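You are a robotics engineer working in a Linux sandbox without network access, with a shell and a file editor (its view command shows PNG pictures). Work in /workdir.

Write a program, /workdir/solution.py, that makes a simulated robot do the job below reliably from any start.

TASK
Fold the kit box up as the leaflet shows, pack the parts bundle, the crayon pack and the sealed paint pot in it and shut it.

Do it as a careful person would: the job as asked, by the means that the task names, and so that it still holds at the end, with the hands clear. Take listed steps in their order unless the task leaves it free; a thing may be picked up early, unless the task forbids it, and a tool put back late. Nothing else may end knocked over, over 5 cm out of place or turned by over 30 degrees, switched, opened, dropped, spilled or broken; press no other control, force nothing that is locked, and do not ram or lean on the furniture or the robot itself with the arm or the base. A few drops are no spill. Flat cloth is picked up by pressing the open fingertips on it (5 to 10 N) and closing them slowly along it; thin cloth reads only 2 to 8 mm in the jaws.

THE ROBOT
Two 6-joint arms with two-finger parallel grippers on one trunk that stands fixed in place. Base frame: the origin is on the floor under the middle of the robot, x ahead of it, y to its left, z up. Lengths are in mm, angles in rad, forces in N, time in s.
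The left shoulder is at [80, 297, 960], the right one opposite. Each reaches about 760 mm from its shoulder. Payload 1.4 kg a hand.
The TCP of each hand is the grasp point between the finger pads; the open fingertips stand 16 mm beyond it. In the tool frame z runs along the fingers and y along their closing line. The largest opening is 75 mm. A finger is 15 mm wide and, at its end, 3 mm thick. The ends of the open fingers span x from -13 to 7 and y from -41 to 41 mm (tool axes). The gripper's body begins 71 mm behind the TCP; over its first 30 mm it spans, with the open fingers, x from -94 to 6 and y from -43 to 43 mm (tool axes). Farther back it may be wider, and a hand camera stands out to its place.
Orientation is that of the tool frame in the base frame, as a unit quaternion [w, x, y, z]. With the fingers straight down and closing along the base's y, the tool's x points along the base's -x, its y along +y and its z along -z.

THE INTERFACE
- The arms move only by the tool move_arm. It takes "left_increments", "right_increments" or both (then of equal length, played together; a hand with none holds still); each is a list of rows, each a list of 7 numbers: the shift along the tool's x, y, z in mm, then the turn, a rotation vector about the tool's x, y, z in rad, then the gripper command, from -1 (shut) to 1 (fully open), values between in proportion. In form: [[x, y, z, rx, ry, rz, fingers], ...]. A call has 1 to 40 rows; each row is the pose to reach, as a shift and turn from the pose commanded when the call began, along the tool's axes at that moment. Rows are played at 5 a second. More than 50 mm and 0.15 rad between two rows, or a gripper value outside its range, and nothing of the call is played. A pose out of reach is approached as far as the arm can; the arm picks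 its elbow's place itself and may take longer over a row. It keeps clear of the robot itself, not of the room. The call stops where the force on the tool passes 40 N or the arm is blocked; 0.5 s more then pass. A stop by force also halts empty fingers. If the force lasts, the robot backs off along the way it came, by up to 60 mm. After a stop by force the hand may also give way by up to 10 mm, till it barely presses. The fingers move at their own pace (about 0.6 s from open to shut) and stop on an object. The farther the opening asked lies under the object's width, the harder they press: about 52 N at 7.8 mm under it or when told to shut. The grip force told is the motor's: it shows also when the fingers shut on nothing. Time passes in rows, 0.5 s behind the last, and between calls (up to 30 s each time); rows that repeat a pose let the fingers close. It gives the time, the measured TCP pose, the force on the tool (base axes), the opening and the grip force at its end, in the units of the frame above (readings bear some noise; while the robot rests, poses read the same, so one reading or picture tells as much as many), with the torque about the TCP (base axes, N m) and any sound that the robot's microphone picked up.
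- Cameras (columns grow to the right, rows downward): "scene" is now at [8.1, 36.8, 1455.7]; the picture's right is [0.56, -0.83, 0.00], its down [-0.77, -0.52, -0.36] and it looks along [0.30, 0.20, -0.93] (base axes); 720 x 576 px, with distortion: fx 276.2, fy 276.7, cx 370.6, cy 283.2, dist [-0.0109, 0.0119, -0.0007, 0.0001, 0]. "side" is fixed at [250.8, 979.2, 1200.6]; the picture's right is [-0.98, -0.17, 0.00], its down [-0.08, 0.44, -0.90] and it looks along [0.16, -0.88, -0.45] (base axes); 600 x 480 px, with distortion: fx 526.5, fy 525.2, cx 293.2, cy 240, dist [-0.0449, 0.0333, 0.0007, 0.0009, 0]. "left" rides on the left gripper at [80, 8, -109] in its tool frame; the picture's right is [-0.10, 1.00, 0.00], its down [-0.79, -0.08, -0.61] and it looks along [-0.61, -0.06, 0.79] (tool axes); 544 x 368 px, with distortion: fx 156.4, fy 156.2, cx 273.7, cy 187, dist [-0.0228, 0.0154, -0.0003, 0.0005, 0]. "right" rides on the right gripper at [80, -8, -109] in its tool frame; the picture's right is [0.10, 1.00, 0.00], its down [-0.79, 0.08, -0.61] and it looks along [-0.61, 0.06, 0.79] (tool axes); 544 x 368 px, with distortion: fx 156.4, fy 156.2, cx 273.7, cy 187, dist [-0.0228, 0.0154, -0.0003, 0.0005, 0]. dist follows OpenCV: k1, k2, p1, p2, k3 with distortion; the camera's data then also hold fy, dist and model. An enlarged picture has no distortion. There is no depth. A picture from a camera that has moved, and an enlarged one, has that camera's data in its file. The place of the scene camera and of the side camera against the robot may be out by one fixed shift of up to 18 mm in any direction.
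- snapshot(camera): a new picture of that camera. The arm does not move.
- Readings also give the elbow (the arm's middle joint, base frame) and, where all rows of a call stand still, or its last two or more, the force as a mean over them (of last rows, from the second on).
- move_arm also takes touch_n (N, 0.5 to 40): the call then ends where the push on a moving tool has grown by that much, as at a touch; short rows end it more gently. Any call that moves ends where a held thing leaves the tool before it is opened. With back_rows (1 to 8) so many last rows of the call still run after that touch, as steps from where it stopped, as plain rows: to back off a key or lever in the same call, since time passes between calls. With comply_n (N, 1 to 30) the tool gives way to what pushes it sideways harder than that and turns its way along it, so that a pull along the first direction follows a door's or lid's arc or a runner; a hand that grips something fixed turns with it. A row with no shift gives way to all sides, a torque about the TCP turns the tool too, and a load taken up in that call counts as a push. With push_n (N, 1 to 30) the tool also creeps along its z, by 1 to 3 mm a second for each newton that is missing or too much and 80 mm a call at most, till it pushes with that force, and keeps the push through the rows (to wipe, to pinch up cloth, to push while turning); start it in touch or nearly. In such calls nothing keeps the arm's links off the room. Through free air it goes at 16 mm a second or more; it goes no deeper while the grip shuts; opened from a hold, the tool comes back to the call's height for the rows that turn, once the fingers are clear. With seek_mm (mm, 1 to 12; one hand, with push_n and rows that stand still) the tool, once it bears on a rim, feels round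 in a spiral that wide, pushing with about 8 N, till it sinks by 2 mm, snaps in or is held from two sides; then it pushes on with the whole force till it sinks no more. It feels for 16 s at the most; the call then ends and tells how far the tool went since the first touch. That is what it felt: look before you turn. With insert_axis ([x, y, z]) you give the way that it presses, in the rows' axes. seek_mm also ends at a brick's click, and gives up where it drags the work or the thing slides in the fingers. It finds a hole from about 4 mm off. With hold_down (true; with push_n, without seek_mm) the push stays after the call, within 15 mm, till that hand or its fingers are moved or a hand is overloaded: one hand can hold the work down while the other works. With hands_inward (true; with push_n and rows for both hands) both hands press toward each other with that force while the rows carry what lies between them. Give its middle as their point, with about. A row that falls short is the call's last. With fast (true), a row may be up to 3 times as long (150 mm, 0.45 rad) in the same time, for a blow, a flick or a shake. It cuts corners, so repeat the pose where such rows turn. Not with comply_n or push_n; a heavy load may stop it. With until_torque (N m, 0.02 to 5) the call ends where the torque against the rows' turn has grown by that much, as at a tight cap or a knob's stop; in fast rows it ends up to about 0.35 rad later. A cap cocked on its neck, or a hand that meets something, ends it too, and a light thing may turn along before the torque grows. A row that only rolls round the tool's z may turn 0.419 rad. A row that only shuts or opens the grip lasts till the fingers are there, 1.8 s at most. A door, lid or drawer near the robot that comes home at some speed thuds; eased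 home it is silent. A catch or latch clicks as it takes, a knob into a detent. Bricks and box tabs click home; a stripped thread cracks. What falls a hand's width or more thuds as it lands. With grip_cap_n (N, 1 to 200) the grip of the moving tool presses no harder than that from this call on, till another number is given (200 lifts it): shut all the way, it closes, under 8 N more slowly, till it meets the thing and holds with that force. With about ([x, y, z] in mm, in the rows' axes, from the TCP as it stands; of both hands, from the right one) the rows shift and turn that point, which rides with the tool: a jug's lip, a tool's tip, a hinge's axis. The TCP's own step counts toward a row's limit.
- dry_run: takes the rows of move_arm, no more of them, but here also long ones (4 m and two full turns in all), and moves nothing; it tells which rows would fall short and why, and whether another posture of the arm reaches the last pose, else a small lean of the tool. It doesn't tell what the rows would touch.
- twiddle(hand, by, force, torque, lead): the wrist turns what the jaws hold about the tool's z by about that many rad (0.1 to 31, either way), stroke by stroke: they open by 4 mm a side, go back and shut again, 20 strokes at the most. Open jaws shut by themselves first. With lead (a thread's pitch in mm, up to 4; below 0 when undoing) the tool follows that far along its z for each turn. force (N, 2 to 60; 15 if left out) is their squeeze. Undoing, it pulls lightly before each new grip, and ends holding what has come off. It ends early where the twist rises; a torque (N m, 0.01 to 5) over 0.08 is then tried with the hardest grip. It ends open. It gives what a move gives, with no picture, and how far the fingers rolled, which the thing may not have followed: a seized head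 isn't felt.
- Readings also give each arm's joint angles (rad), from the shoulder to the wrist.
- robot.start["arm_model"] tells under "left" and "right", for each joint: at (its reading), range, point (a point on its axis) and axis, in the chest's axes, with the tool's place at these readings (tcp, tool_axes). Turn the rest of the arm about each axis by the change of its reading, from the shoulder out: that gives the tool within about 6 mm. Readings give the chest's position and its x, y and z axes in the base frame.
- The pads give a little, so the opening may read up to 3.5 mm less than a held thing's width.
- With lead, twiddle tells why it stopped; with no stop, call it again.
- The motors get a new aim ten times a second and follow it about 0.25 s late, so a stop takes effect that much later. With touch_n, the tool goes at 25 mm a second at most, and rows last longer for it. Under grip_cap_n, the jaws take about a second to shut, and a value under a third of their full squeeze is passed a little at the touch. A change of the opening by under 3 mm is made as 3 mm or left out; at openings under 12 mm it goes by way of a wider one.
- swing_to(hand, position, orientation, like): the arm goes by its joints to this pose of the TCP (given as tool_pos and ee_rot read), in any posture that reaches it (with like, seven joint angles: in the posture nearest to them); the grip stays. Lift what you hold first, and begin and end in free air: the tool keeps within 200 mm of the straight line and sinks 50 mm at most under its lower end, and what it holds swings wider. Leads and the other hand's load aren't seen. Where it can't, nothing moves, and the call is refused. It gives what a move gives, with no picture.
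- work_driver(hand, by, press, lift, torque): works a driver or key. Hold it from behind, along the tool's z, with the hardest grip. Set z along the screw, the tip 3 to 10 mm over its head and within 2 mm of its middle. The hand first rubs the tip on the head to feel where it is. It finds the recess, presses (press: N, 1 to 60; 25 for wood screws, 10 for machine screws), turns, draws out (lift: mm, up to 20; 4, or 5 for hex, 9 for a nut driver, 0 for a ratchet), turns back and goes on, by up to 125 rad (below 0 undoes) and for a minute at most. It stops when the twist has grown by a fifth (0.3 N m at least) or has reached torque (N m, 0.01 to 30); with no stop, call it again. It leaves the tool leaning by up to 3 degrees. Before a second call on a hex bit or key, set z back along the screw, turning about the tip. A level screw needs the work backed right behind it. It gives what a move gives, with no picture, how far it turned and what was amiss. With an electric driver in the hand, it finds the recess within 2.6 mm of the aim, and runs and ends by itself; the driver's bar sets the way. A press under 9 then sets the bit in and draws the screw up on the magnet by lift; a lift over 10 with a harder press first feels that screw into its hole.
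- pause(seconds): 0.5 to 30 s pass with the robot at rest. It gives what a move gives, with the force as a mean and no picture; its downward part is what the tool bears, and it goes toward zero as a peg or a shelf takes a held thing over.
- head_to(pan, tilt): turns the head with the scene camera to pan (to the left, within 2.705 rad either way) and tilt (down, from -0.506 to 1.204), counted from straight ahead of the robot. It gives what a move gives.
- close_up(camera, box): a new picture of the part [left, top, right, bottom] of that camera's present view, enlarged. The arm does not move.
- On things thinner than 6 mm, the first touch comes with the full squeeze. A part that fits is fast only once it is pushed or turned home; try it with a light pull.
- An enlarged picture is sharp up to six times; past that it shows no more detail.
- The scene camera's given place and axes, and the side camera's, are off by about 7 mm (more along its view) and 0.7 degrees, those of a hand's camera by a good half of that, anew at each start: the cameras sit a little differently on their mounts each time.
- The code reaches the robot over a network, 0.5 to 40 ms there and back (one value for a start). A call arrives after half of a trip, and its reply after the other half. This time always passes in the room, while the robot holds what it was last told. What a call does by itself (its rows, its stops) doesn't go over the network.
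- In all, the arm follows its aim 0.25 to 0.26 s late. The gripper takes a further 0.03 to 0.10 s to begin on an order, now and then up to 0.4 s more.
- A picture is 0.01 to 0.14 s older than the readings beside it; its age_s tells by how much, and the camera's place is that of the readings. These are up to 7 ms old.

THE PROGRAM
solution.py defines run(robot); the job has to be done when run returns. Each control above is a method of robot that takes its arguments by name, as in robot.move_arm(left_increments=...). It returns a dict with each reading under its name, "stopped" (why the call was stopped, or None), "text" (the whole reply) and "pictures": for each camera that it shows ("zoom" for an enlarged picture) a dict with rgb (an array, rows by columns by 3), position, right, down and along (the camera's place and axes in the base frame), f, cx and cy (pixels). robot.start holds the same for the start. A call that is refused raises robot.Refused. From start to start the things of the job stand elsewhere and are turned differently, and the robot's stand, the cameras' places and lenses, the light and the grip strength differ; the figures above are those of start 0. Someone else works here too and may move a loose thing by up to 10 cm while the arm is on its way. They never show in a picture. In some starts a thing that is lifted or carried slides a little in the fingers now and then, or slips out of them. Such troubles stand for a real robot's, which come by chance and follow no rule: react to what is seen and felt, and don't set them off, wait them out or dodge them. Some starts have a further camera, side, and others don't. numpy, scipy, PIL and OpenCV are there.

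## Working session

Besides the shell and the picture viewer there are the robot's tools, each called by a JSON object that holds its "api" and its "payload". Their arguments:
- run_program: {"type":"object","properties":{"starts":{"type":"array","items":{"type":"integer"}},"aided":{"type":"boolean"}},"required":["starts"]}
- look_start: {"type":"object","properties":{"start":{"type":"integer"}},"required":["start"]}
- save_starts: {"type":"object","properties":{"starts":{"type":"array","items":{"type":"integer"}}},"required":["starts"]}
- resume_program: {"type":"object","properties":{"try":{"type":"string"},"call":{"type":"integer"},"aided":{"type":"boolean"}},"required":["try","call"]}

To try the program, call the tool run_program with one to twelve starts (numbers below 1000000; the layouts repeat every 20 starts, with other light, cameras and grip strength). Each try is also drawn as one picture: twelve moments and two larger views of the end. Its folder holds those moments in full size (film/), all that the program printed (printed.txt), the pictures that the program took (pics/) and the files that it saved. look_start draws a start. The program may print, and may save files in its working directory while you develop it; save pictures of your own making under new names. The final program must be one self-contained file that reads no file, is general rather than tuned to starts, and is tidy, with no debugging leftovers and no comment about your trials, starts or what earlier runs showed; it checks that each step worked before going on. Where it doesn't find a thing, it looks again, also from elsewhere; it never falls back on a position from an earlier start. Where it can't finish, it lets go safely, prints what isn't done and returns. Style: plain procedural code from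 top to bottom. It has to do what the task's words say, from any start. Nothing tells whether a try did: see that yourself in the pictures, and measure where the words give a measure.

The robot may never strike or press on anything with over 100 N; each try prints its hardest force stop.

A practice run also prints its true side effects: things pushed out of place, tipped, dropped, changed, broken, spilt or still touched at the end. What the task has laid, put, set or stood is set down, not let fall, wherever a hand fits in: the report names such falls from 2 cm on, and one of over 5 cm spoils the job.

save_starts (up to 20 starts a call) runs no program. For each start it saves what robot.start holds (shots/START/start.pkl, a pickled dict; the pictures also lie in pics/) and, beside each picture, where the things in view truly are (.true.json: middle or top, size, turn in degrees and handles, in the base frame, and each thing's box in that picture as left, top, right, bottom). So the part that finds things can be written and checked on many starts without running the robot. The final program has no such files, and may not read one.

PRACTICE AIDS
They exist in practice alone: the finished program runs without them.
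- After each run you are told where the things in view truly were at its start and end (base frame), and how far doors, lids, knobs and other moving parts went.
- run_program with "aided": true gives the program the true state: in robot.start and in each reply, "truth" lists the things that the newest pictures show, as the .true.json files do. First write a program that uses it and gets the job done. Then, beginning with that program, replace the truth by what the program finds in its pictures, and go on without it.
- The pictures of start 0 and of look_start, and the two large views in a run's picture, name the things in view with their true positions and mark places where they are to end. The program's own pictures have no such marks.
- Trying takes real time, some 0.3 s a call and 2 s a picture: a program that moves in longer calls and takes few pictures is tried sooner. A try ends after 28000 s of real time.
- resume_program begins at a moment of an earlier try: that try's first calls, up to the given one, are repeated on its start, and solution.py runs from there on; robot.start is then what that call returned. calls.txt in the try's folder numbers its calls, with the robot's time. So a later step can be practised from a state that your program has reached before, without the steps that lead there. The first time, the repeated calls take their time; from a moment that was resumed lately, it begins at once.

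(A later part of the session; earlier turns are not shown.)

{"api": "run_program", "payload": {"starts": [124,104,24,123,127,129,130,134,135,116,111,117], "aided": true}}

```text
start 124: the program ran to its end; ended at 159 s after 88 calls; force stops 1, the hardest at 40 N; side effects: none; picture: runs/178_start124/film.png
truly, at the start (base frame, mm): kit box middle [431.0, 137.0, 741.0], turned 54.0 degrees; parts bundle middle [594.0, -34.0, 755.0], turned 146.0 degrees; kit box inside top [430.0, 138.0, 743.0], turned 54.0 degrees; crayon pack middle [639.0, 33.0, 755.0], turned 146.0 degrees; sealed paint pot middle [684.0, 99.0, 759.0], turned 146.0 degrees; kit box left back ear middle [285.0, 105.0, 741.0], turned to 0.0 degrees (shut 90.0, open 0.0); kit box back wall middle [350.0, 196.0, 741.0], turned to -0.0 degrees (shut 90.0, open 0.0); kit box left lid wing middle [211.0, 171.0, 741.0], turned to 0.0 degrees (shut 90.0, open 0.0); kit box lid middle [274.0, 253.0, 741.0], turned to 0.0 degrees (shut 90.0, open 0.0); kit box left side middle [365.0, 46.0, 741.0], turned to 0.0 degrees (shut 90.0, open 0.0); kit box lid flap middle [201.0, 306.0, 741.0], turned to 0.0 degrees (shut 90.0, open 0.0); kit box right back ear middle [418.0, 286.0, 741.0], turned to 0.0 degrees (shut 90.0, open 0.0); kit box right lid wing middle [333.0, 337.0, 741.0], turned to 0.0 degrees (shut 90.0, open 0.0); kit box right side middle [498.0, 228.0, 741.0], turned to 0.0 degrees (shut 90.0, open 0.0); kit box left front ear middle [446.0, -13.0, 741.0], turned to 0.0 degrees (shut 90.0, open 0.0); kit box front wall middle [512.0, 78.0, 741.0], turned to -0.0 degrees (shut 90.0, open 0.0)
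truly, at the end (base frame, mm): kit box middle [427.0, 135.0, 741.0], turned 53.0 degrees; parts bundle middle [594.0, -34.0, 755.0], turned 146.0 degrees; kit box inside top [426.0, 136.0, 743.0], turned 53.0 degrees; crayon pack middle [639.0, 33.0, 755.0], turned 146.0 degrees; sealed paint pot middle [684.0, 99.0, 759.0], turned 146.0 degrees; kit box right side middle [495.0, 226.0, 742.0], turned to 0.1 degrees (shut 90.0, open 0.0); kit box right back ear middle [415.0, 285.0, 742.0], turned to 0.2 degrees (shut 90.0, open 0.0); kit box right front ear middle [575.0, 165.0, 742.0], turned to 0.1 degrees (shut 90.0, open 0.0); kit box back wall middle [347.0, 196.0, 742.0], turned to 0.0 degrees (shut 90.0, open 0.0); kit box front wall middle [507.0, 75.0, 742.0], turned to 0.0 degrees (shut 90.0, open 0.0); kit box wall top middle [525.0, 62.0, 742.0], turned to -0.0 degrees (shut 90.0, open 0.0); kit box inner wall middle [542.0, 49.0, 742.0], turned to -0.0 degrees (shut 90.0, open 0.0); kit box right lid wing middle [331.0, 337.0, 742.0], turned to 0.0 degrees (shut 90.0, open 0.0); kit box lid middle [271.0, 253.0, 742.0], turned to -0.0 degrees (shut 90.0, open 0.0); kit box left side middle [360.0, 45.0, 742.0], turned to 0.0 degrees (shut 90.0, open 0.0); goods board middle [640.0, 32.0, 743.0], turned 146.0 degrees
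truly, parts that move: kit box left back ear turns from 90 (shut) to 0 (open) degrees: 0 at the start, 0 to 0 on the way, 0 at the end; kit box back wall turns from 90 (shut) to 0 (open) degrees: -0 at the start, -0 to 0.1 on the way, 0 at the end; kit box left lid wing turns from 90 (shut) to 0 (open) degrees: 0 at the start, 0 to 0 on the way, 0 at the end; kit box lid turns from 90 (shut) to 0 (open) degrees: 0 at the start, 0 to 0 on the way, -0 at the end; kit box left side turns from 90 (shut) to 0 (open) degrees: 0 at the start, 0 to 0 on the way, 0 at the end; kit box lid flap turns from 90 (shut) to 0 (open) degrees: 0 at the start, 0 to 0 on the way, -0 at the end; kit box right back ear turns from 90 (shut) to 0 (open) degrees: 0 at the start, 0 to 0.2 on the way, 0.2 at the end; kit box right lid wing turns from 90 (shut) to 0 (open) degrees: 0 at the start, 0 to 0 on the way, 0 at the end
s limit at 40 N (the readings are from after the stop); the commanded pose is now the measured one

start 104: the program ran to its end; ended at 386 s after 202 calls; force stops 0; side effects: none; picture: runs/178_start104/film.png
truly, at the start (base frame, mm): kit box middle [431.0, 137.0, 741.0], turned 54.0 degrees; parts bundle middle [594.0, -34.0, 755.0], turned 146.0 degrees; kit box inside top [430.0, 138.0, 743.0], turned 54.0 degrees; crayon pack middle [639.0, 33.0, 755.0], turned 146.0 degrees; sealed paint pot middle [684.0, 99.0, 759.0], turned 146.0 degrees; kit box back wall middle [350.0, 196.0, 741.0], turned to -0.0 degrees (shut 90.0, open 0.0); kit box right back ear middle [418.0, 286.0, 741.0], turned to 0.0 degrees (shut 90.0, open 0.0); kit box lid middle [274.0, 253.0, 741.0], turned to 0.0 degrees (shut 90.0, open 0.0); kit box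 right lid wing middle [333.0, 337.0, 741.0], turned to 0.0 degrees (shut 90.0, open 0.0); kit box right side middle [498.0, 228.0, 741.0], turned to 0.0 degrees (shut 90.0, open 0.0); kit box left back ear middle [285.0, 105.0, 741.0], turned to 0.0 degrees (shut 90.0, open 0.0); kit box left lid wing middle [211.0, 171.0, 741.0], turned to 0.0 degrees (shut 90.0, open 0.0); kit box left side middle [365.0, 46.0, 741.0], turned to 0.0 degrees (shut 90.0, open 0.0); kit box lid flap middle [201.0, 306.0, 741.0], turned to 0.0 degrees (shut 90.0, open 0.0); kit box front wall middle [512.0, 78.0, 741.0], turned to -0.0 degrees (shut 90.0, open 0.0); kit box left front ear middle [446.0, -13.0, 741.0], turned to 0.0 degrees (shut 90.0, open 0.0)
truly, at the end (base frame, mm): kit box middle [400.0, 164.0, 741.0], turned 50.0 degrees; parts bundle middle [595.0, -34.0, 755.0], turned 146.0 degrees; kit box inside top [399.0, 165.0, 743.0], turned 50.0 degrees; crayon pack middle [640.0, 32.0, 755.0], turned 146.0 degrees; sealed paint pot middle [685.0, 98.0, 759.0], turned 146.0 degrees; kit box left side middle [338.0, 91.0, 760.0], turned to 84.7 degrees (shut 90.0, open 0.0); kit box left front ear middle [412.0, 23.0, 759.0], turned to -9.4 degrees (shut 90.0, open 0.0); kit box left back ear middle [260.0, 152.0, 759.0], turned to -9.7 degrees (shut 90.0, open 0.0); kit box front wall middle [476.0, 99.0, 742.0], turned to 0.1 degrees (shut 90.0, open 0.0); kit box back wall middle [323.0, 229.0, 742.0], turned to 0.0 degrees (shut 90.0, open 0.0); kit box wall top middle [493.0, 85.0, 742.0], turned to -0.0 degrees (shut 90.0, open 0.0); kit box inner wall middle [509.0, 71.0, 742.0], turned to -0.0 degrees (shut 90.0, open 0.0); kit box right side middle [462.0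, 237.0, 760.0], turned to 84.0 degrees (shut 90.0, open 0.0); kit box left lid wing middle [182.0, 213.0, 742.0], turned to 0.1 degrees (shut 90.0, open 0.0); kit box right front ear middle [542.0, 176.0, 759.0], turned to -14.1 degrees (shut 90.0, open 0.0); kit box right back ear middle [390.0, 305.0, 759.0], turned to -15.2 degrees (shut 90.0, open 0.0)
truly, parts that move: kit box back wall turns from 90 (shut) to 0 (open) degrees: -0 at the start, -0.5 to 0.4 on the way, 0 at the end; kit box right back ear turns from 90 (shut) to 0 (open) degrees: 0 at the start, -36.3 to 0.3 on the way, -15.2 at the end; kit box lid turns from 90 (shut) to 0 (open) degrees: 0 at the start, -0.2 to 0.1 on the way, 0.1 at the end; kit box right lid wing turns from 90 (shut) to 0 (open) degrees: 0 at the start, 0 to 0.1 on the way, 0.1 at the end; kit box right side turns from 90 (shut) to 0 (open) degrees: 0 at the start, 0 to 150.1 on the way, 84 at the end; kit box left back ear turns from 90 (shut) to 0 (open) degrees: 0 at the start, -24.8 to 0.3 on the way, -9.7 at the end; kit box left lid wing turns from 90 (shut) to 0 (open) degrees: 0 at the start, 0 to 0.1 on the way, 0.1 at the end; kit box left side turns from 90 (shut) to 0 (open) degrees: 0 at the start, 0 to 146.4 on the way, 84.7 at the end
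2.] LS=88/85
KEEP sides call 202 t 385.7 LS=85 RS=84 LFE=-9 RFE=-14 LBE=-10 RBE=-15 box 400,164 50

start 24: the program ran to its end; ended at 214 s after 98 calls; force stops 0; side effects: none; picture: runs/178_start24/film.png
truly, at the start (base frame, mm): kit box middle [431.0, 137.0, 741.0], turned 54.0 degrees; parts bundle middle [594.0, -34.0, 755.0], turned 146.0 degrees; kit box inside top [430.0, 138.0, 743.0], turned 54.0 degrees; crayon pack middle [639.0, 33.0, 755.0], turned 146.0 degrees; sealed paint pot middle [684.0, 99.0, 759.0], turned 146.0 degrees; kit box left front ear middle [446.0, -13.0, 741.0], turned to 0.0 degrees (shut 90.0, open 0.0); kit box left side middle [365.0, 46.0, 741.0], turned to 0.0 degrees (shut 90.0, open 0.0); kit box back wall middle [350.0, 196.0, 741.0], turned to -0.0 degrees (shut 90.0, open 0.0); kit box lid middle [274.0, 253.0, 741.0], turned to 0.0 degrees (shut 90.0, open 0.0); kit box right back ear middle [418.0, 286.0, 741.0], turned to 0.0 degrees (shut 90.0, open 0.0); kit box right lid wing middle [333.0, 337.0, 741.0], turned to 0.0 degrees (shut 90.0, open 0.0); kit box left lid wing middle [211.0, 171.0, 741.0], turned to 0.0 degrees (shut 90.0, open 0.0); kit box left back ear middle [285.0, 105.0, 741.0], turned to 0.0 degrees (shut 90.0, open 0.0); kit box lid flap middle [201.0, 306.0, 741.0], turned to 0.0 degrees (shut 90.0, open 0.0); kit box right side middle [498.0, 228.0, 741.0], turned to 0.0 degrees (shut 90.0, open 0.0); kit box front wall middle [512.0, 78.0, 741.0], turned to -0.0 degrees (shut 90.0, open 0.0)
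truly, at the end (base frame, mm): kit box middle [429.0, 137.0, 741.0], turned 54.0 degrees; parts bundle middle [594.0, -34.0, 755.0], turned 146.0 degrees; kit box inside top [428.0, 138.0, 743.0], turned 54.0 degrees; crayon pack middle [639.0, 33.0, 755.0], turned 146.0 degrees; sealed paint pot middle [684.0, 99.0, 759.0], turned 146.0 degrees; kit box right side middle [496.0, 228.0, 742.0], turned to 2.5 degrees (shut 90.0, open 0.0); kit box right front ear middle [577.0, 168.0, 743.0], turned to 0.5 degrees (shut 90.0, open 0.0); kit box right back ear middle [416.0, 286.0, 743.0], turned to 0.7 degrees (shut 90.0, open 0.0); kit box front wall middle [510.0, 77.0, 742.0], turned to 0.0 degrees (shut 90.0, open 0.0); kit box wall top middle [528.0, 65.0, 742.0], turned to -0.0 degrees (shut 90.0, open 0.0); kit box back wall middle [349.0, 196.0, 742.0], turned to 0.1 degrees (shut 90.0, open 0.0); kit box inner wall middle [545.0, 52.0, 742.0], turned to -0.0 degrees (shut 90.0, open 0.0); kit box left side middle [363.0, 46.0, 741.0], turned to -0.0 degrees (shut 90.0, open 0.0); kit box right lid wing middle [331.0, 337.0, 742.0], turned to 0.0 degrees (shut 90.0, open 0.0); kit box left front ear middle [444.0, -14.0, 742.0], turned to -0.0 degrees (shut 90.0, open 0.0); goods board middle [640.0, 32.0, 743.0], turned 146.0 degrees
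truly, parts that move: kit box left front ear turns from 90 (shut) to 0 (open) degrees: 0 at the start, 0 to 0 on the way, -0 at the end; kit box left side turns from 90 (shut) to 0 (open) degrees: 0 at the start, 0 to 0 on the way, -0 at the end; kit box back wall turns from 90 (shut) to 0 (open) degrees: -0 at the start, -0 to 0.2 on the way, 0.1 at the end; kit box lid turns from 90 (shut) to 0 (open) degrees: 0 at the start, -0.2 to 0 on the way, -0.2 at the end; kit box right back ear turns from 90 (shut) to 0 (open) degrees: 0 at the start, 0 to 0.7 on the way, 0.7 at the end; kit box right lid wing turns from 90 (shut) to 0 (open) degrees: 0 at the start, 0 to 0 on the way, 0 at the end; kit box left lid wing turns from 90 (shut) to 0 (open) degrees: 0 at the start, 0 to 0 on the way, 0 at the end; kit box left back ear turns from 90 (shut) to 0 (open) degrees: 0 at the start, 0 to 0 on the way, 0 at the end
 the table
KEEP fail call 98 t 214.4  box 429,137 54
END the right side did not come off the table

start 123: the program ran to its end; ended at 186 s after 96 calls; force stops 0; side effects: none; picture: runs/178_start123/film.png
truly, at the start (base frame, mm): kit box middle [323.0, 158.0, 741.0], turned 63.0 degrees; parts bundle middle [497.0, -6.0, 755.0], turned 34.0 degrees; kit box inside top [322.0, 159.0, 743.0], turned 63.0 degrees; crayon pack middle [542.0, -72.0, 755.0], turned 34.0 degrees; sealed paint pot middle [587.0, -138.0, 759.0], turned 34.0 degrees; kit box left side middle [272.0, 58.0, 741.0], turned to 0.0 degrees (shut 90.0, open 0.0); kit box front wall middle [413.0, 112.0, 741.0], turned to -0.0 degrees (shut 90.0, open 0.0); kit box back wall middle [234.0, 204.0, 741.0], turned to -0.0 degrees (shut 90.0, open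 0.0); kit box left front ear middle [362.0, 12.0, 741.0], turned to 0.0 degrees (shut 90.0, open 0.0); kit box left back ear middle [184.0, 104.0, 741.0], turned to 0.0 degrees (shut 90.0, open 0.0); kit box wall top middle [432.0, 102.0, 741.0], turned to 0.0 degrees (shut 90.0, open 0.0); kit box inner wall middle [451.0, 92.0, 741.0], turned to 0.0 degrees (shut 90.0, open 0.0); kit box right side middle [375.0, 258.0, 741.0], turned to 0.0 degrees (shut 90.0, open 0.0); kit box right front ear middle [465.0, 211.0, 741.0], turned to 0.0 degrees (shut 90.0, open 0.0); kit box right back ear middle [287.0, 303.0, 741.0], turned to 0.0 degrees (shut 90.0, open 0.0); kit box lid middle [150.0, 248.0, 741.0], turned to -0.0 degrees (shut 90.0, open 0.0)
truly, at the end (base frame, mm): kit box middle [320.0, 156.0, 741.0], turned 62.0 degrees; parts bundle middle [497.0, -6.0, 755.0], turned 34.0 degrees; kit box inside top [319.0, 156.0, 743.0], turned 62.0 degrees; crayon pack middle [542.0, -72.0, 755.0], turned 34.0 degrees; sealed paint pot middle [587.0, -138.0, 759.0], turned 34.0 degrees; kit box right side middle [373.0, 255.0, 744.0], turned to 7.4 degrees (shut 90.0, open 0.0); kit box right front ear middle [462.0, 208.0, 744.0], turned to 0.3 degrees (shut 90.0, open 0.0); kit box right back ear middle [285.0, 301.0, 744.0], turned to 0.1 degrees (shut 90.0, open 0.0); kit box front wall middle [409.0, 109.0, 742.0], turned to 0.1 degrees (shut 90.0, open 0.0); kit box back wall middle [231.0, 202.0, 742.0], turned to 0.0 degrees (shut 90.0, open 0.0); kit box wall top middle [428.0, 99.0, 742.0], turned to -0.0 degrees (shut 90.0, open 0.0); kit box inner wall middle [447.0, 89.0, 742.0], turned to -0.0 degrees (shut 90.0, open 0.0); kit box right lid wing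 middle [193.0, 339.0, 742.0], turned to 0.0 degrees (shut 90.0, open 0.0); kit box left side middle [268.0, 56.0, 742.0], turned to 0.0 degrees (shut 90.0, open 0.0); kit box lid middle [147.0, 247.0, 742.0], turned to -0.1 degrees (shut 90.0, open 0.0); kit box left front ear middle [357.0, 9.0, 742.0], turned to 0.0 degrees (shut 90.0, open 0.0)
truly, parts that move: kit box left side turns from 90 (shut) to 0 (open) degrees: 0 at the start, 0 to 0 on the way, 0 at the end; kit box front wall turns from 90 (shut) to 0 (open) degrees: -0 at the start, -0 to 0.1 on the way, 0.1 at the end; kit box back wall turns from 90 (shut) to 0 (open) degrees: -0 at the start, -0 to 0.2 on the way, 0 at the end; kit box left front ear turns from 90 (shut) to 0 (open) degrees: 0 at the start, 0 to 0 on the way, 0 at the end; kit box left back ear turns from 90 (shut) to 0 (open) degrees: 0 at the start, 0 to 0.1 on the way, 0.1 at the end; kit box wall top turns from 90 (shut) to 0 (open) degrees: 0 at the start, 0 to 0 on the way, -0 at the end; kit box inner wall turns from 90 (shut) to 0 (open) degrees: 0 at the start, 0 to 0 on the way, -0 at the end; kit box right side turns from 90 (shut) to 0 (open) degrees: 0 at the start, 0 to 28.7 on the way, 7.4 at the end
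 table
KEEP fail call 96 t 186.4 RS=7 box 320,156 62
END the right side did not come off the table

start 127: the program ran to its end; ended at 169 s after 89 calls; force stops 1, the hardest at 40 N; side effects: none; picture: runs/178_start127/film.png
truly, at the start (base frame, mm): kit box middle [380.0, 55.0, 741.0], turned 29.0 degrees; parts bundle middle [650.0, -102.0, 755.0], turned -53.0 degrees; kit box inside top [380.0, 57.0, 743.0], turned 29.0 degrees; crayon pack middle [586.0, -151.0, 755.0], turned -53.0 degrees; sealed paint pot middle [523.0, -199.0, 759.0], turned -53.0 degrees; kit box back wall middle [332.0, 143.0, 741.0], turned to -0.0 degrees (shut 90.0, open 0.0); kit box left back ear middle [234.0, 88.0, 741.0], turned to 0.0 degrees (shut 90.0, open 0.0); kit box lid middle [287.0, 226.0, 741.0], turned to 0.0 degrees (shut 90.0, open 0.0); kit box left side middle [282.0, 1.0, 741.0], turned to 0.0 degrees (shut 90.0, open 0.0); kit box left lid wing middle [195.0, 179.0, 741.0], turned to 0.0 degrees (shut 90.0, open 0.0); kit box right back ear middle [431.0, 196.0, 741.0], turned to 0.0 degrees (shut 90.0, open 0.0); kit box right side middle [479.0, 109.0, 741.0], turned to 0.0 degrees (shut 90.0, open 0.0); kit box right lid wing middle [376.0, 278.0, 741.0], turned to 0.0 degrees (shut 90.0, open 0.0); kit box front wall middle [429.0, -33.0, 741.0], turned to -0.0 degrees (shut 90.0, open 0.0); kit box lid flap middle [243.0, 306.0, 741.0], turned to 0.0 degrees (shut 90.0, open 0.0); kit box left front ear middle [331.0, -87.0, 741.0], turned to 0.0 degrees (shut 90.0, open 0.0)
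truly, at the end (base frame, mm): kit box middle [367.0, 53.0, 742.0], turned 28.0 degrees; parts bundle middle [650.0, -102.0, 755.0], turned -53.0 degrees; kit box inside top [366.0, 54.0, 743.0], turned 28.0 degrees; crayon pack middle [586.0, -151.0, 755.0], turned -53.0 degrees; sealed paint pot middle [523.0, -199.0, 759.0], turned -53.0 degrees; kit box right side middle [466.0, 105.0, 741.0], turned to -0.0 degrees (shut 90.0, open 0.0); kit box right back ear middle [420.0, 193.0, 742.0], turned to 0.5 degrees (shut 90.0, open 0.0); kit box right front ear middle [513.0, 15.0, 742.0], turned to 0.3 degrees (shut 90.0, open 0.0); kit box back wall middle [320.0, 141.0, 741.0], turned to -0.0 degrees (shut 90.0, open 0.0); kit box front wall middle [413.0, -36.0, 742.0], turned to 0.1 degrees (shut 90.0, open 0.0); kit box wall top middle [423.0, -56.0, 742.0], turned to -0.0 degrees (shut 90.0, open 0.0); kit box inner wall middle [433.0, -75.0, 742.0], turned to -0.0 degrees (shut 90.0, open 0.0); kit box right lid wing middle [366.0, 276.0, 742.0], turned to 0.0 degrees (shut 90.0, open 0.0); box leaflet middle [599.0, 252.0, 873.0], turned -51.0 degrees; kit box left side middle [267.0, 0.0, 742.0], turned to 0.0 degrees (shut 90.0, open 0.0); kit box lid middle [276.0, 225.0, 741.0], turned to 0.0 degrees (shut 90.0, open 0.0)
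truly, parts that move: kit box back wall turns from 90 (shut) to 0 (open) degrees: -0 at the start, -0 to 0.1 on the way, -0 at the end; kit box left back ear turns from 90 (shut) to 0 (open) degrees: 0 at the start, 0 to 0.1 on the way, 0.1 at the end; kit box lid turns from 90 (shut) to 0 (open) degrees: 0 at the start, 0 to 0 on the way, 0 at the end; kit box left side turns from 90 (shut) to 0 (open) degrees: 0 at the start, 0 to 0 on the way, 0 at the end; kit box left lid wing turns from 90 (shut) to 0 (open) degrees: 0 at the start, 0 to 0 on the way, 0 at the end; kit box right back ear turns from 90 (shut) to 0 (open) degrees: 0 at the start, 0 to 0.5 on the way, 0.5 at the end; kit box right side turns from 90 (shut) to 0 (open) degrees: 0 at the start, 0 to 0.1 on the way, -0 at the end; kit box right lid wing turns from 90 (shut) to 0 (open) degrees: 0 at the start, 0 to 0 on the way, 0 at the end
s limit at 40 N (the readings are from after the stop); the commanded pose is now the measured one

start 129: the program ran to its end; ended at 220 s after 114 calls; force stops 0; side effects: none; picture: runs/178_start129/film.png
truly, at the start (base frame, mm): kit box middle [341.0, 171.0, 741.0], turned 47.0 degrees; parts bundle middle [614.0, 2.0, 755.0], turned -5.0 degrees; kit box inside top [340.0, 172.0, 743.0], turned 47.0 degrees; crayon pack middle [607.0, -78.0, 755.0], turned -5.0 degrees; sealed paint pot middle [600.0, -157.0, 759.0], turned -5.0 degrees; kit box right side middle [418.0, 253.0, 741.0], turned to 0.0 degrees (shut 90.0, open 0.0); kit box front wall middle [415.0, 102.0, 741.0], turned to -0.0 degrees (shut 90.0, open 0.0); kit box back wall middle [268.0, 239.0, 741.0], turned to -0.0 degrees (shut 90.0, open 0.0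); kit box wall top middle [431.0, 87.0, 741.0], turned to 0.0 degrees (shut 90.0, open 0.0); kit box left side middle [265.0, 88.0, 741.0], turned to 0.0 degrees (shut 90.0, open 0.0); kit box right front ear middle [492.0, 184.0, 741.0], turned to 0.0 degrees (shut 90.0, open 0.0); kit box right back ear middle [345.0, 321.0, 741.0], turned to 0.0 degrees (shut 90.0, open 0.0); kit box inner wall middle [446.0, 73.0, 741.0], turned to 0.0 degrees (shut 90.0, open 0.0); kit box left front ear middle [339.0, 20.0, 741.0], turned to 0.0 degrees (shut 90.0, open 0.0); kit box left back ear middle [192.0, 156.0, 741.0], turned to 0.0 degrees (shut 90.0, open 0.0); kit box lid middle [199.0, 304.0, 741.0], turned to 0.0 degrees (shut 90.0, open 0.0)
truly, at the end (base frame, mm): kit box middle [331.0, 161.0, 741.0], turned 45.0 degrees; parts bundle middle [614.0, 2.0, 755.0], turned -5.0 degrees; kit box inside top [330.0, 162.0, 743.0], turned 45.0 degrees; crayon pack middle [607.0, -78.0, 755.0], turned -5.0 degrees; sealed paint pot middle [600.0, -157.0, 759.0], turned -5.0 degrees; kit box right side middle [410.0, 239.0, 748.0], turned to 21.3 degrees (shut 90.0, open 0.0); kit box right back ear middle [340.0, 309.0, 748.0], turned to 0.2 degrees (shut 90.0, open 0.0); kit box right front ear middle [481.0, 167.0, 748.0], turned to 0.1 degrees (shut 90.0, open 0.0); kit box back wall middle [260.0, 232.0, 741.0], turned to 0.0 degrees (shut 90.0, open 0.0); kit box front wall middle [402.0, 89.0, 742.0], turned to 0.2 degrees (shut 90.0, open 0.0); kit box wall top middle [417.0, 74.0, 742.0], turned to -0.0 degrees (shut 90.0, open 0.0); kit box inner wall middle [432.0, 59.0, 742.0], turned to -0.0 degrees (shut 90.0, open 0.0); kit box right lid wing middle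 [265.0, 374.0, 742.0], turned to 0.2 degrees (shut 90.0, open 0.0); box leaflet middle [651.0, 250.0, 873.0], turned -46.0 degrees; kit box lid middle [193.0, 299.0, 742.0], turned to 0.0 degrees (shut 90.0, open 0.0); kit box left side middle [251.0, 81.0, 742.0], turned to 0.1 degrees (shut 90.0, open 0.0)
truly, parts that move: kit box right side turns from 90 (shut) to 0 (open) degrees: 0 at the start, 0 to 41.4 on the way, 21.3 at the end; kit box front wall turns from 90 (shut) to 0 (open) degrees: -0 at the start, -0 to 0.2 on the way, 0.2 at the end; kit box back wall turns from 90 (shut) to 0 (open) degrees: -0 at the start, -0 to 0.2 on the way, 0 at the end; kit box wall top turns from 90 (shut) to 0 (open) degrees: 0 at the start, 0 to 0 on the way, -0 at the end; kit box left side turns from 90 (shut) to 0 (open) degrees: 0 at the start, 0 to 0.1 on the way, 0.1 at the end; kit box right front ear turns from 90 (shut) to 0 (open) degrees: 0 at the start, 0 to 0.1 on the way, 0.1 at the end; kit box right back ear turns from 90 (shut) to 0 (open) degrees: 0 at the start, 0 to 0.2 on the way, 0.2 at the end; kit box inner wall turns from 90 (shut) to 0 (open) degrees: 0 at the start, 0 to 0 on the way, -0 at the end
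did not come up
KEEP fail call 114 t 219.9 RS=21 box 331,161 45
END the right side did not come up

start 130: the program ran to its end; ended at 382 s after 205 calls; force stops 0; side effects: none; picture: runs/178_start130/film.png
truly, at the start (base frame, mm): kit box middle [404.0, 273.0, 741.0], turned 20.0 degrees; parts bundle middle [659.0, 115.0, 755.0], turned -43.0 degrees; kit box inside top [403.0, 275.0, 743.0], turned 20.0 degrees; crayon pack middle [604.0, 57.0, 755.0], turned -43.0 degrees; sealed paint pot middle [549.0, -1.0, 759.0], turned -43.0 degrees; kit box left side middle [298.0, 235.0, 741.0], turned to 0.0 degrees (shut 90.0, open 0.0); kit box left back ear middle [265.0, 329.0, 741.0], turned to 0.0 degrees (shut 90.0, open 0.0); kit box left front ear middle [332.0, 140.0, 741.0], turned to 0.0 degrees (shut 90.0, open 0.0); kit box back wall middle [370.0, 368.0, 741.0], turned to -0.0 degrees (shut 90.0, open 0.0); kit box front wall middle [437.0, 179.0, 741.0], turned to -0.0 degrees (shut 90.0, open 0.0); kit box wall top middle [445.0, 158.0, 741.0], turned to 0.0 degrees (shut 90.0, open 0.0); kit box inner wall middle [452.0, 138.0, 741.0], turned to 0.0 degrees (shut 90.0, open 0.0); kit box left lid wing middle [240.0, 425.0, 741.0], turned to 0.0 degrees (shut 90.0, open 0.0); kit box lid middle [338.0, 457.0, 741.0], turned to 0.0 degrees (shut 90.0, open 0.0); kit box right side middle [510.0, 311.0, 741.0], turned to 0.0 degrees (shut 90.0, open 0.0); kit box right back ear middle [476.0, 404.0, 741.0], turned to 0.0 degrees (shut 90.0, open 0.0)
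truly, at the end (base frame, mm): kit box middle [402.0, 229.0, 741.0], turned 48.0 degrees; parts bundle middle [659.0, 115.0, 755.0], turned -43.0 degrees; kit box inside top [401.0, 230.0, 743.0], turned 48.0 degrees; crayon pack middle [604.0, 57.0, 755.0], turned -43.0 degrees; sealed paint pot middle [549.0, -1.0, 759.0], turned -43.0 degrees; kit box left side middle [328.0, 146.0, 747.0], turned to 17.7 degrees (shut 90.0, open 0.0); kit box left back ear middle [254.0, 212.0, 747.0], turned to 0.3 degrees (shut 90.0, open 0.0); kit box left front ear middle [403.0, 79.0, 747.0], turned to 0.3 degrees (shut 90.0, open 0.0); kit box front wall middle [477.0, 163.0, 742.0], turned to 0.5 degrees (shut 90.0, open 0.0); kit box back wall middle [327.0, 296.0, 742.0], turned to 0.0 degrees (shut 90.0, open 0.0); kit box wall top middle [493.0, 148.0, 742.0], turned to -0.0 degrees (shut 90.0, open 0.0); kit box inner wall middle [509.0, 134.0, 742.0], turned to -0.0 degrees (shut 90.0, open 0.0); kit box left lid wing middle [185.0, 283.0, 742.0], turned to 0.1 degrees (shut 90.0, open 0.0); kit box right side middle [465.0, 300.0, 760.0], turned to 87.2 degrees (shut 90.0, open 0.0); kit box lid middle [256.0, 359.0, 742.0], turned to -0.0 degrees (shut 90.0, open 0.0); kit box right back ear middle [396.0, 371.0, 759.0], turned to -20.2 degrees (shut 90.0, open 0.0)
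truly, parts that move: kit box left side turns from 90 (shut) to 0 (open) degrees: 0 at the start, 0 to 40.6 on the way, 17.7 at the end; kit box left back ear turns from 90 (shut) to 0 (open) degrees: 0 at the start, 0 to 0.3 on the way, 0.3 at the end; kit box left front ear turns from 90 (shut) to 0 (open) degrees: 0 at the start, 0 to 0.3 on the way, 0.3 at the end; kit box back wall turns from 90 (shut) to 0 (open) degrees: -0 at the start, -0.3 to 0.2 on the way, 0 at the end; kit box front wall turns from 90 (shut) to 0 (open) degrees: -0 at the start, -0 to 0.5 on the way, 0.5 at the end; kit box wall top turns from 90 (shut) to 0 (open) degrees: 0 at the start, 0 to 0 on the way, -0 at the end; kit box inner wall turns from 90 (shut) to 0 (open) degrees: 0 at the start, 0 to 0 on the way, -0 at the end; kit box left lid wing turns from 90 (shut) to 0 (open) degrees: 0 at the start, 0 to 0.1 on the way, 0.1 at the end
fail call 205 t 382.1 LS=18 RS=87 RFE=-20 RBE=-20 box 402,229 48
END the left side did not come up

start 134: the program ran to its end; ended at 319 s after 172 calls; force stops 1, the hardest at 40 N; side effects: none; picture: runs/178_start134/film.png
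truly, at the start (base frame, mm): kit box middle [377.0, 249.0, 741.0], turned 68.0 degrees; parts bundle middle [528.0, -32.0, 755.0], turned 107.0 degrees; kit box inside top [375.0, 250.0, 743.0], turned 68.0 degrees; crayon pack middle [605.0, -8.0, 755.0], turned 107.0 degrees; sealed paint pot middle [681.0, 15.0, 759.0], turned 107.0 degrees; kit box back wall middle [284.0, 286.0, 741.0], turned to -0.0 degrees (shut 90.0, open 0.0); kit box left side middle [335.0, 145.0, 741.0], turned to 0.0 degrees (shut 90.0, open 0.0); kit box left back ear middle [243.0, 182.0, 741.0], turned to 0.0 degrees (shut 90.0, open 0.0); kit box front wall middle [470.0, 212.0, 741.0], turned to -0.0 degrees (shut 90.0, open 0.0); kit box right side middle [419.0, 354.0, 741.0], turned to 0.0 degrees (shut 90.0, open 0.0); kit box right back ear middle [326.0, 390.0, 741.0], turned to 0.0 degrees (shut 90.0, open 0.0); kit box lid middle [195.0, 322.0, 741.0], turned to 0.0 degrees (shut 90.0, open 0.0); kit box left front ear middle [429.0, 108.0, 741.0], turned to 0.0 degrees (shut 90.0, open 0.0); kit box wall top middle [490.0, 204.0, 741.0], turned to 0.0 degrees (shut 90.0, open 0.0); kit box left lid wing middle [155.0, 226.0, 741.0], turned to 0.0 degrees (shut 90.0, open 0.0); kit box inner wall middle [510.0, 196.0, 741.0], turned to 0.0 degrees (shut 90.0, open 0.0)
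truly, at the end (base frame, mm): kit box middle [407.0, 200.0, 741.0], turned 49.0 degrees; parts bundle middle [528.0, -32.0, 755.0], turned 107.0 degrees; kit box inside top [406.0, 201.0, 743.0], turned 49.0 degrees; crayon pack middle [605.0, -8.0, 755.0], turned 107.0 degrees; sealed paint pot middle [681.0, 15.0, 759.0], turned 107.0 degrees; kit box left side middle [333.0, 115.0, 742.0], turned to 0.1 degrees (shut 90.0, open 0.0); kit box left front ear middle [408.0, 49.0, 742.0], turned to 0.4 degrees (shut 90.0, open 0.0); kit box left back ear middle [258.0, 182.0, 742.0], turned to 0.4 degrees (shut 90.0, open 0.0); kit box front wall middle [482.0, 134.0, 742.0], turned to 0.2 degrees (shut 90.0, open 0.0); kit box back wall middle [332.0, 266.0, 742.0], turned to 0.0 degrees (shut 90.0, open 0.0); kit box wall top middle [499.0, 119.0, 742.0], turned to 0.0 degrees (shut 90.0, open 0.0); kit box inner wall middle [515.0, 105.0, 742.0], turned to -0.0 degrees (shut 90.0, open 0.0); kit box left lid wing middle [190.0, 253.0, 742.0], turned to 0.0 degrees (shut 90.0, open 0.0); kit box right side middle [470.0, 271.0, 760.0], turned to 86.6 degrees (shut 90.0, open 0.0); kit box lid middle [261.0, 329.0, 742.0], turned to -0.0 degrees (shut 90.0, open 0.0); kit box right back ear middle [400.0, 341.0, 759.0], turned to -16.4 degrees (shut 90.0, open 0.0)
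truly, parts that move: kit box back wall turns from 90 (shut) to 0 (open) degrees: -0 at the start, -0.3 to 0.2 on the way, 0 at the end; kit box left side turns from 90 (shut) to 0 (open) degrees: 0 at the start, 0 to 0.3 on the way, 0.1 at the end; kit box left back ear turns from 90 (shut) to 0 (open) degrees: 0 at the start, 0 to 0.4 on the way, 0.4 at the end; kit box front wall turns from 90 (shut) to 0 (open) degrees: -0 at the start, -0 to 0.5 on the way, 0.2 at the end; kit box right side turns from 90 (shut) to 0 (open) degrees: 0 at the start, 0 to 150.5 on the way, 86.6 at the end; kit box right back ear turns from 90 (shut) to 0 (open) degrees: 0 at the start, -38 to 0.1 on the way, -16.4 at the end; kit box lid turns from 90 (shut) to 0 (open) degrees: 0 at the start, -0.2 to 0.1 on the way, -0 at the end; kit box left front ear turns from 90 (shut) to 0 (open) degrees: 0 at the start, 0 to 0.5 on the way, 0.4 at the end
s limit at 40 N (the readings are from after the stop); the commanded pose is now the measured one

start 135: the program ran to its end; ended at 404 s after 210 calls; force stops 0; side effects: none; picture: runs/178_start135/film.png
truly, at the start (base frame, mm): kit box middle [390.0, 110.0, 741.0], turned 18.0 degrees; parts bundle middle [620.0, 1.0, 755.0], turned 50.0 degrees; kit box inside top [390.0, 112.0, 743.0], turned 18.0 degrees; crayon pack middle [681.0, -51.0, 755.0], turned 50.0 degrees; sealed paint pot middle [742.0, -103.0, 759.0], turned 50.0 degrees; kit box left front ear middle [316.0, -21.0, 741.0], turned to 0.0 degrees (shut 90.0, open 0.0); kit box inner wall middle [436.0, -26.0, 741.0], turned to 0.0 degrees (shut 90.0, open 0.0); kit box left side middle [284.0, 74.0, 741.0], turned to 0.0 degrees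 (shut 90.0, open 0.0); kit box wall top middle [429.0, -6.0, 741.0], turned to 0.0 degrees (shut 90.0, open 0.0); kit box left back ear middle [252.0, 169.0, 741.0], turned to 0.0 degrees (shut 90.0, open 0.0); kit box front wall middle [422.0, 15.0, 741.0], turned to -0.0 degrees (shut 90.0, open 0.0); kit box back wall middle [359.0, 205.0, 741.0], turned to -0.0 degrees (shut 90.0, open 0.0); kit box left lid wing middle [230.0, 265.0, 741.0], turned to 0.0 degrees (shut 90.0, open 0.0); kit box lid middle [329.0, 295.0, 741.0], turned to 0.0 degrees (shut 90.0, open 0.0); kit box right side middle [497.0, 146.0, 741.0], turned to 0.0 degrees (shut 90.0, open 0.0); kit box right back ear middle [466.0, 240.0, 741.0], turned to 0.0 degrees (shut 90.0, open 0.0)
truly, at the end (base frame, mm): kit box middle [393.0, 154.0, 742.0], turned 52.0 degrees; parts bundle middle [621.0, 2.0, 755.0], turned 49.0 degrees; kit box inside top [392.0, 155.0, 743.0], turned 52.0 degrees; crayon pack middle [681.0, -50.0, 755.0], turned 49.0 degrees; sealed paint pot middle [742.0, -102.0, 759.0], turned 49.0 degrees; kit box left side middle [334.0, 79.0, 760.0], turned to 85.2 degrees (shut 90.0, open 0.0); kit box left front ear middle [410.0, 14.0, 759.0], turned to -10.6 degrees (shut 90.0, open 0.0); kit box left back ear middle [254.0, 137.0, 759.0], turned to -10.8 degrees (shut 90.0, open 0.0); kit box front wall middle [472.0, 92.0, 742.0], turned to 0.1 degrees (shut 90.0, open 0.0); kit box back wall middle [314.0, 216.0, 742.0], turned to -0.0 degrees (shut 90.0, open 0.0); kit box wall top middle [489.0, 79.0, 742.0], turned to 0.0 degrees (shut 90.0, open 0.0); kit box inner wall middle [506.0, 66.0, 742.0], turned to 0.0 degrees (shut 90.0, open 0.0); kit box right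 side middle [452.0, 230.0, 760.0], turned to 83.3 degrees (shut 90.0, open 0.0); kit box left lid wing middle [174.0, 196.0, 742.0], turned to 0.2 degrees (shut 90.0, open 0.0); kit box right front ear middle [535.0, 173.0, 759.0], turned to -16.6 degrees (shut 90.0, open 0.0); kit box right back ear middle [380.0, 296.0, 759.0], turned to -19.5 degrees (shut 90.0, open 0.0)
truly, parts that move: kit box left front ear turns from 90 (shut) to 0 (open) degrees: 0 at the start, -26.4 to 0.4 on the way, -10.6 at the end; kit box inner wall turns from 90 (shut) to 0 (open) degrees: 0 at the start, 0 to 0 on the way, 0 at the end; kit box left side turns from 90 (shut) to 0 (open) degrees: 0 at the start, 0 to 147.1 on the way, 85.2 at the end; kit box wall top turns from 90 (shut) to 0 (open) degrees: 0 at the start, 0 to 0 on the way, 0 at the end; kit box left back ear turns from 90 (shut) to 0 (open) degrees: 0 at the start, -26.9 to 0.6 on the way, -10.8 at the end; kit box front wall turns from 90 (shut) to 0 (open) degrees: -0 at the start, -0.2 to 1.1 on the way, 0.1 at the end; kit box back wall turns from 90 (shut) to 0 (open) degrees: -0 at the start, -0 to 0.5 on the way, -0 at the end; kit box left lid wing turns from 90 (shut) to 0 (open) degrees: 0 at the start, 0 to 0.2 on the way, 0.2 at the end
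.] LS=86/85
KEEP sides call 210 t 404.3 LS=85 RS=83 LFE=-11 RFE=-17 LBE=-11 RBE=-20 box 393,154 52

start 116: the program ran to its end; ended at 163 s after 86 calls; force stops 1, the hardest at 40 N; side effects: none; picture: runs/178_start116/film.png
truly, at the start (base frame, mm): kit box middle [311.0, 93.0, 741.0], turned 24.0 degrees; parts bundle middle [660.0, -128.0, 755.0], turned -135.0 degrees; kit box inside top [310.0, 95.0, 743.0], turned 24.0 degrees; crayon pack middle [603.0, -72.0, 755.0], turned -135.0 degrees; sealed paint pot middle [547.0, -15.0, 759.0], turned -135.0 degrees; kit box left front ear middle [250.0, -45.0, 741.0], turned to 0.0 degrees (shut 90.0, open 0.0); kit box inner wall middle [370.0, -38.0, 741.0], turned to 0.0 degrees (shut 90.0, open 0.0); kit box wall top middle [361.0, -18.0, 741.0], turned to 0.0 degrees (shut 90.0, open 0.0); kit box front wall middle [352.0, 2.0, 741.0], turned to -0.0 degrees (shut 90.0, open 0.0); kit box back wall middle [270.0, 185.0, 741.0], turned to -0.0 degrees (shut 90.0, open 0.0); kit box right back ear middle [373.0, 230.0, 741.0], turned to 0.0 degrees (shut 90.0, open 0.0); kit box right side middle [414.0, 140.0, 741.0], turned to 0.0 degrees (shut 90.0, open 0.0); kit box left side middle [208.0, 47.0, 741.0], turned to 0.0 degrees (shut 90.0, open 0.0); kit box left back ear middle [168.0, 138.0, 741.0], turned to 0.0 degrees (shut 90.0, open 0.0); kit box lid middle [231.0, 272.0, 741.0], turned to 0.0 degrees (shut 90.0, open 0.0); kit box right front ear middle [455.0, 47.0, 741.0], turned to 0.0 degrees (shut 90.0, open 0.0)
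truly, at the end (base frame, mm): kit box middle [304.0, 91.0, 741.0], turned 23.0 degrees; parts bundle middle [660.0, -128.0, 755.0], turned -135.0 degrees; kit box inside top [304.0, 93.0, 743.0], turned 23.0 degrees; crayon pack middle [603.0, -72.0, 755.0], turned -135.0 degrees; sealed paint pot middle [547.0, -15.0, 759.0], turned -135.0 degrees; kit box right side middle [408.0, 135.0, 742.0], turned to 0.2 degrees (shut 90.0, open 0.0); kit box right back ear middle [369.0, 227.0, 742.0], turned to 0.1 degrees (shut 90.0, open 0.0); kit box right front ear middle [447.0, 42.0, 742.0], turned to 0.1 degrees (shut 90.0, open 0.0); kit box back wall middle [265.0, 184.0, 742.0], turned to 0.1 degrees (shut 90.0, open 0.0); kit box front wall middle [344.0, -1.0, 742.0], turned to 0.0 degrees (shut 90.0, open 0.0); kit box wall top middle [352.0, -21.0, 742.0], turned to -0.0 degrees (shut 90.0, open 0.0); kit box inner wall middle [361.0, -41.0, 742.0], turned to -0.0 degrees (shut 90.0, open 0.0); kit box right lid wing middle [322.0, 314.0, 742.0], turned to 0.0 degrees (shut 90.0, open 0.0); kit box lid middle [228.0, 271.0, 742.0], turned to -0.1 degrees (shut 90.0, open 0.0); kit box left side middle [201.0, 47.0, 741.0], turned to -0.0 degrees (shut 90.0, open 0.0); kit box left back ear middle [162.0, 139.0, 742.0], turned to 0.1 degrees (shut 90.0, open 0.0)
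truly, parts that move: kit box left front ear turns from 90 (shut) to 0 (open) degrees: 0 at the start, 0 to 0 on the way, 0 at the end; kit box inner wall turns from 90 (shut) to 0 (open) degrees: 0 at the start, 0 to 0 on the way, -0 at the end; kit box wall top turns from 90 (shut) to 0 (open) degrees: 0 at the start, 0 to 0 on the way, -0 at the end; kit box front wall turns from 90 (shut) to 0 (open) degrees: -0 at the start, -0 to -0 on the way, 0 at the end; kit box back wall turns from 90 (shut) to 0 (open) degrees: -0 at the start, -0 to 0.1 on the way, 0.1 at the end; kit box right back ear turns from 90 (shut) to 0 (open) degrees: 0 at the start, 0 to 0.1 on the way, 0.1 at the end; kit box right side turns from 90 (shut) to 0 (open) degrees: 0 at the start, 0 to 0.2 on the way, 0.2 at the end; kit box left side turns from 90 (shut) to 0 (open) degrees: 0 at the start, 0 to 0 on the way, -0 at the end
s limit at 40 N (the readings are from after the stop); the commanded pose is now the measured one

start 111: the program ran to its end; ended at 205 s after 110 calls; force stops 0; side effects: none; picture: runs/178_start111/film.png
truly, at the start (base frame, mm): kit box middle [336.0, 211.0, 741.0], turned 39.0 degrees; parts bundle middle [656.0, -19.0, 755.0], turned -85.0 degrees; kit box inside top [335.0, 212.0, 743.0], turned 39.0 degrees; crayon pack middle [577.0, -25.0, 755.0], turned -85.0 degrees; sealed paint pot middle [497.0, -31.0, 759.0], turned -85.0 degrees; kit box right side middle [424.0, 281.0, 741.0], turned to 0.0 degrees (shut 90.0, open 0.0); kit box back wall middle [273.0, 289.0, 741.0], turned to -0.0 degrees (shut 90.0, open 0.0); kit box front wall middle [399.0, 133.0, 741.0], turned to -0.0 degrees (shut 90.0, open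 0.0); kit box right back ear middle [361.0, 359.0, 741.0], turned to 0.0 degrees (shut 90.0, open 0.0); kit box right front ear middle [487.0, 203.0, 741.0], turned to 0.0 degrees (shut 90.0, open 0.0); kit box wall top middle [413.0, 116.0, 741.0], turned to 0.0 degrees (shut 90.0, open 0.0); kit box left side middle [248.0, 140.0, 741.0], turned to 0.0 degrees (shut 90.0, open 0.0); box leaflet middle [543.0, 375.0, 873.0], turned -44.0 degrees; kit box left front ear middle [312.0, 62.0, 741.0], turned to 0.0 degrees (shut 90.0, open 0.0); kit box inner wall middle [426.0, 99.0, 741.0], turned to 0.0 degrees (shut 90.0, open 0.0); kit box left back ear middle [186.0, 218.0, 741.0], turned to 0.0 degrees (shut 90.0, open 0.0)
truly, at the end (base frame, mm): kit box middle [320.0, 200.0, 742.0], turned 37.0 degrees; parts bundle middle [656.0, -19.0, 755.0], turned -85.0 degrees; kit box inside top [319.0, 202.0, 743.0], turned 37.0 degrees; crayon pack middle [577.0, -25.0, 755.0], turned -85.0 degrees; sealed paint pot middle [497.0, -31.0, 759.0], turned -85.0 degrees; kit box right side middle [409.0, 268.0, 749.0], turned to 22.9 degrees (shut 90.0, open 0.0); kit box right front ear middle [470.0, 188.0, 749.0], turned to 0.1 degrees (shut 90.0, open 0.0); kit box right back ear middle [348.0, 347.0, 749.0], turned to 0.1 degrees (shut 90.0, open 0.0); box leaflet middle [543.0, 375.0, 873.0], turned -44.0 degrees; kit box front wall middle [381.0, 121.0, 742.0], turned to 0.3 degrees (shut 90.0, open 0.0); kit box back wall middle [259.0, 280.0, 742.0], turned to -0.0 degrees (shut 90.0, open 0.0); kit box wall top middle [395.0, 103.0, 742.0], turned to -0.0 degrees (shut 90.0, open 0.0); kit box inner wall middle [408.0, 86.0, 742.0], turned to -0.0 degrees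 (shut 90.0, open 0.0); kit box right lid wing middle [282.0, 420.0, 742.0], turned to 0.0 degrees (shut 90.0, open 0.0); kit box lid middle [202.0, 355.0, 742.0], turned to 0.0 degrees (shut 90.0, open 0.0); kit box left side middle [231.0, 132.0, 742.0], turned to 0.1 degrees (shut 90.0, open 0.0)
truly, parts that move: kit box right side turns from 90 (shut) to 0 (open) degrees: 0 at the start, 0 to 41.9 on the way, 22.9 at the end; kit box back wall turns from 90 (shut) to 0 (open) degrees: -0 at the start, -0 to 0.2 on the way, -0 at the end; kit box front wall turns from 90 (shut) to 0 (open) degrees: -0 at the start, -0 to 0.3 on the way, 0.3 at the end; kit box right back ear turns from 90 (shut) to 0 (open) degrees: 0 at the start, 0 to 0.1 on the way, 0.1 at the end; kit box right front ear turns from 90 (shut) to 0 (open) degrees: 0 at the start, 0 to 0.1 on the way, 0.1 at the end; kit box wall top turns from 90 (shut) to 0 (open) degrees: 0 at the start, 0 to 0 on the way, -0 at the end; kit box left side turns from 90 (shut) to 0 (open) degrees: 0 at the start, 0 to 0.1 on the way, 0.1 at the end; kit box left front ear turns from 90 (shut) to 0 (open) degrees: 0 at the start, 0 to 0 on the way, -0 at the end
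did not come up
KEEP fail call 110 t 205.1 RS=23 box 320,200 37
END the right side did not come up

start 117: the program ran to its end; ended at 335 s after 176 calls; force stops 1, the hardest at 40 N; side effects: none; picture: runs/178_start117/film.png
truly, at the start (base frame, mm): kit box middle [368.0, 93.0, 741.0], turned 31.0 degrees; parts bundle middle [690.0, -169.0, 755.0], turned -121.0 degrees; kit box inside top [367.0, 95.0, 743.0], turned 31.0 degrees; crayon pack middle [621.0, -128.0, 755.0], turned -121.0 degrees; sealed paint pot middle [553.0, -86.0, 759.0], turned -121.0 degrees; kit box back wall middle [316.0, 179.0, 741.0], turned to -0.0 degrees (shut 90.0, open 0.0); kit box left back ear middle [221.0, 121.0, 741.0], turned to 0.0 degrees (shut 90.0, open 0.0); kit box left side middle [271.0, 35.0, 741.0], turned to 0.0 degrees (shut 90.0, open 0.0); kit box left front ear middle [324.0, -51.0, 741.0], turned to 0.0 degrees (shut 90.0, open 0.0); kit box lid middle [267.0, 261.0, 741.0], turned to 0.0 degrees (shut 90.0, open 0.0); kit box right back ear middle [413.0, 236.0, 741.0], turned to 0.0 degrees (shut 90.0, open 0.0); kit box right side middle [465.0, 151.0, 741.0], turned to 0.0 degrees (shut 90.0, open 0.0); kit box front wall middle [420.0, 7.0, 741.0], turned to -0.0 degrees (shut 90.0, open 0.0); kit box left lid wing middle [177.0, 210.0, 741.0], turned to 0.0 degrees (shut 90.0, open 0.0); kit box wall top middle [431.0, -11.0, 741.0], turned to 0.0 degrees (shut 90.0, open 0.0); kit box inner wall middle [442.0, -30.0, 741.0], turned to 0.0 degrees (shut 90.0, open 0.0)
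truly, at the end (base frame, mm): kit box middle [411.0, 166.0, 741.0], turned 46.0 degrees; parts bundle middle [690.0, -169.0, 755.0], turned -121.0 degrees; kit box inside top [410.0, 168.0, 743.0], turned 46.0 degrees; crayon pack middle [621.0, -128.0, 755.0], turned -121.0 degrees; sealed paint pot middle [553.0, -86.0, 759.0], turned -121.0 degrees; kit box left side middle [333.0, 85.0, 742.0], turned to 0.1 degrees (shut 90.0, open 0.0); kit box left back ear middle [261.0, 154.0, 742.0], turned to 0.7 degrees (shut 90.0, open 0.0); kit box left front ear middle [406.0, 15.0, 742.0], turned to 0.4 degrees (shut 90.0, open 0.0); kit box back wall middle [339.0, 236.0, 742.0], turned to 0.0 degrees (shut 90.0, open 0.0); kit box front wall middle [483.0, 97.0, 742.0], turned to 0.1 degrees (shut 90.0, open 0.0); kit box wall top middle [499.0, 82.0, 742.0], turned to 0.0 degrees (shut 90.0, open 0.0); kit box inner wall middle [515.0, 67.0, 742.0], turned to -0.0 degrees (shut 90.0, open 0.0); kit box left lid wing middle [197.0, 229.0, 742.0], turned to 0.0 degrees (shut 90.0, open 0.0); kit box right side middle [477.0, 235.0, 760.0], turned to 86.8 degrees (shut 90.0, open 0.0); kit box lid middle [270.0, 301.0, 742.0], turned to -0.1 degrees (shut 90.0, open 0.0); kit box right back ear middle [410.0, 308.0, 759.0], turned to -17.6 degrees (shut 90.0, open 0.0)
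truly, parts that move: kit box back wall turns from 90 (shut) to 0 (open) degrees: -0 at the start, -0 to 0.6 on the way, 0 at the end; kit box left back ear turns from 90 (shut) to 0 (open) degrees: 0 at the start, 0 to 0.7 on the way, 0.7 at the end; kit box left side turns from 90 (shut) to 0 (open) degrees: 0 at the start, 0 to 0.3 on the way, 0.1 at the end; kit box left front ear turns from 90 (shut) to 0 (open) degrees: 0 at the start, 0 to 0.4 on the way, 0.4 at the end; kit box lid turns from 90 (shut) to 0 (open) degrees: 0 at the start, -0.2 to 0 on the way, -0.1 at the end; kit box right back ear turns from 90 (shut) to 0 (open) degrees: 0 at the start, -41.7 to 0.3 on the way, -17.6 at the end; kit box right side turns from 90 (shut) to 0 (open) degrees: 0 at the start, 0 to 151.7 on the way, 86.8 at the end; kit box front wall turns from 90 (shut) to 0 (open) degrees: -0 at the start, -0 to 0.5 on the way, 0.1 at the end
s limit at 40 N (the readings are from after the stop); the commanded pose is now the measured one
```

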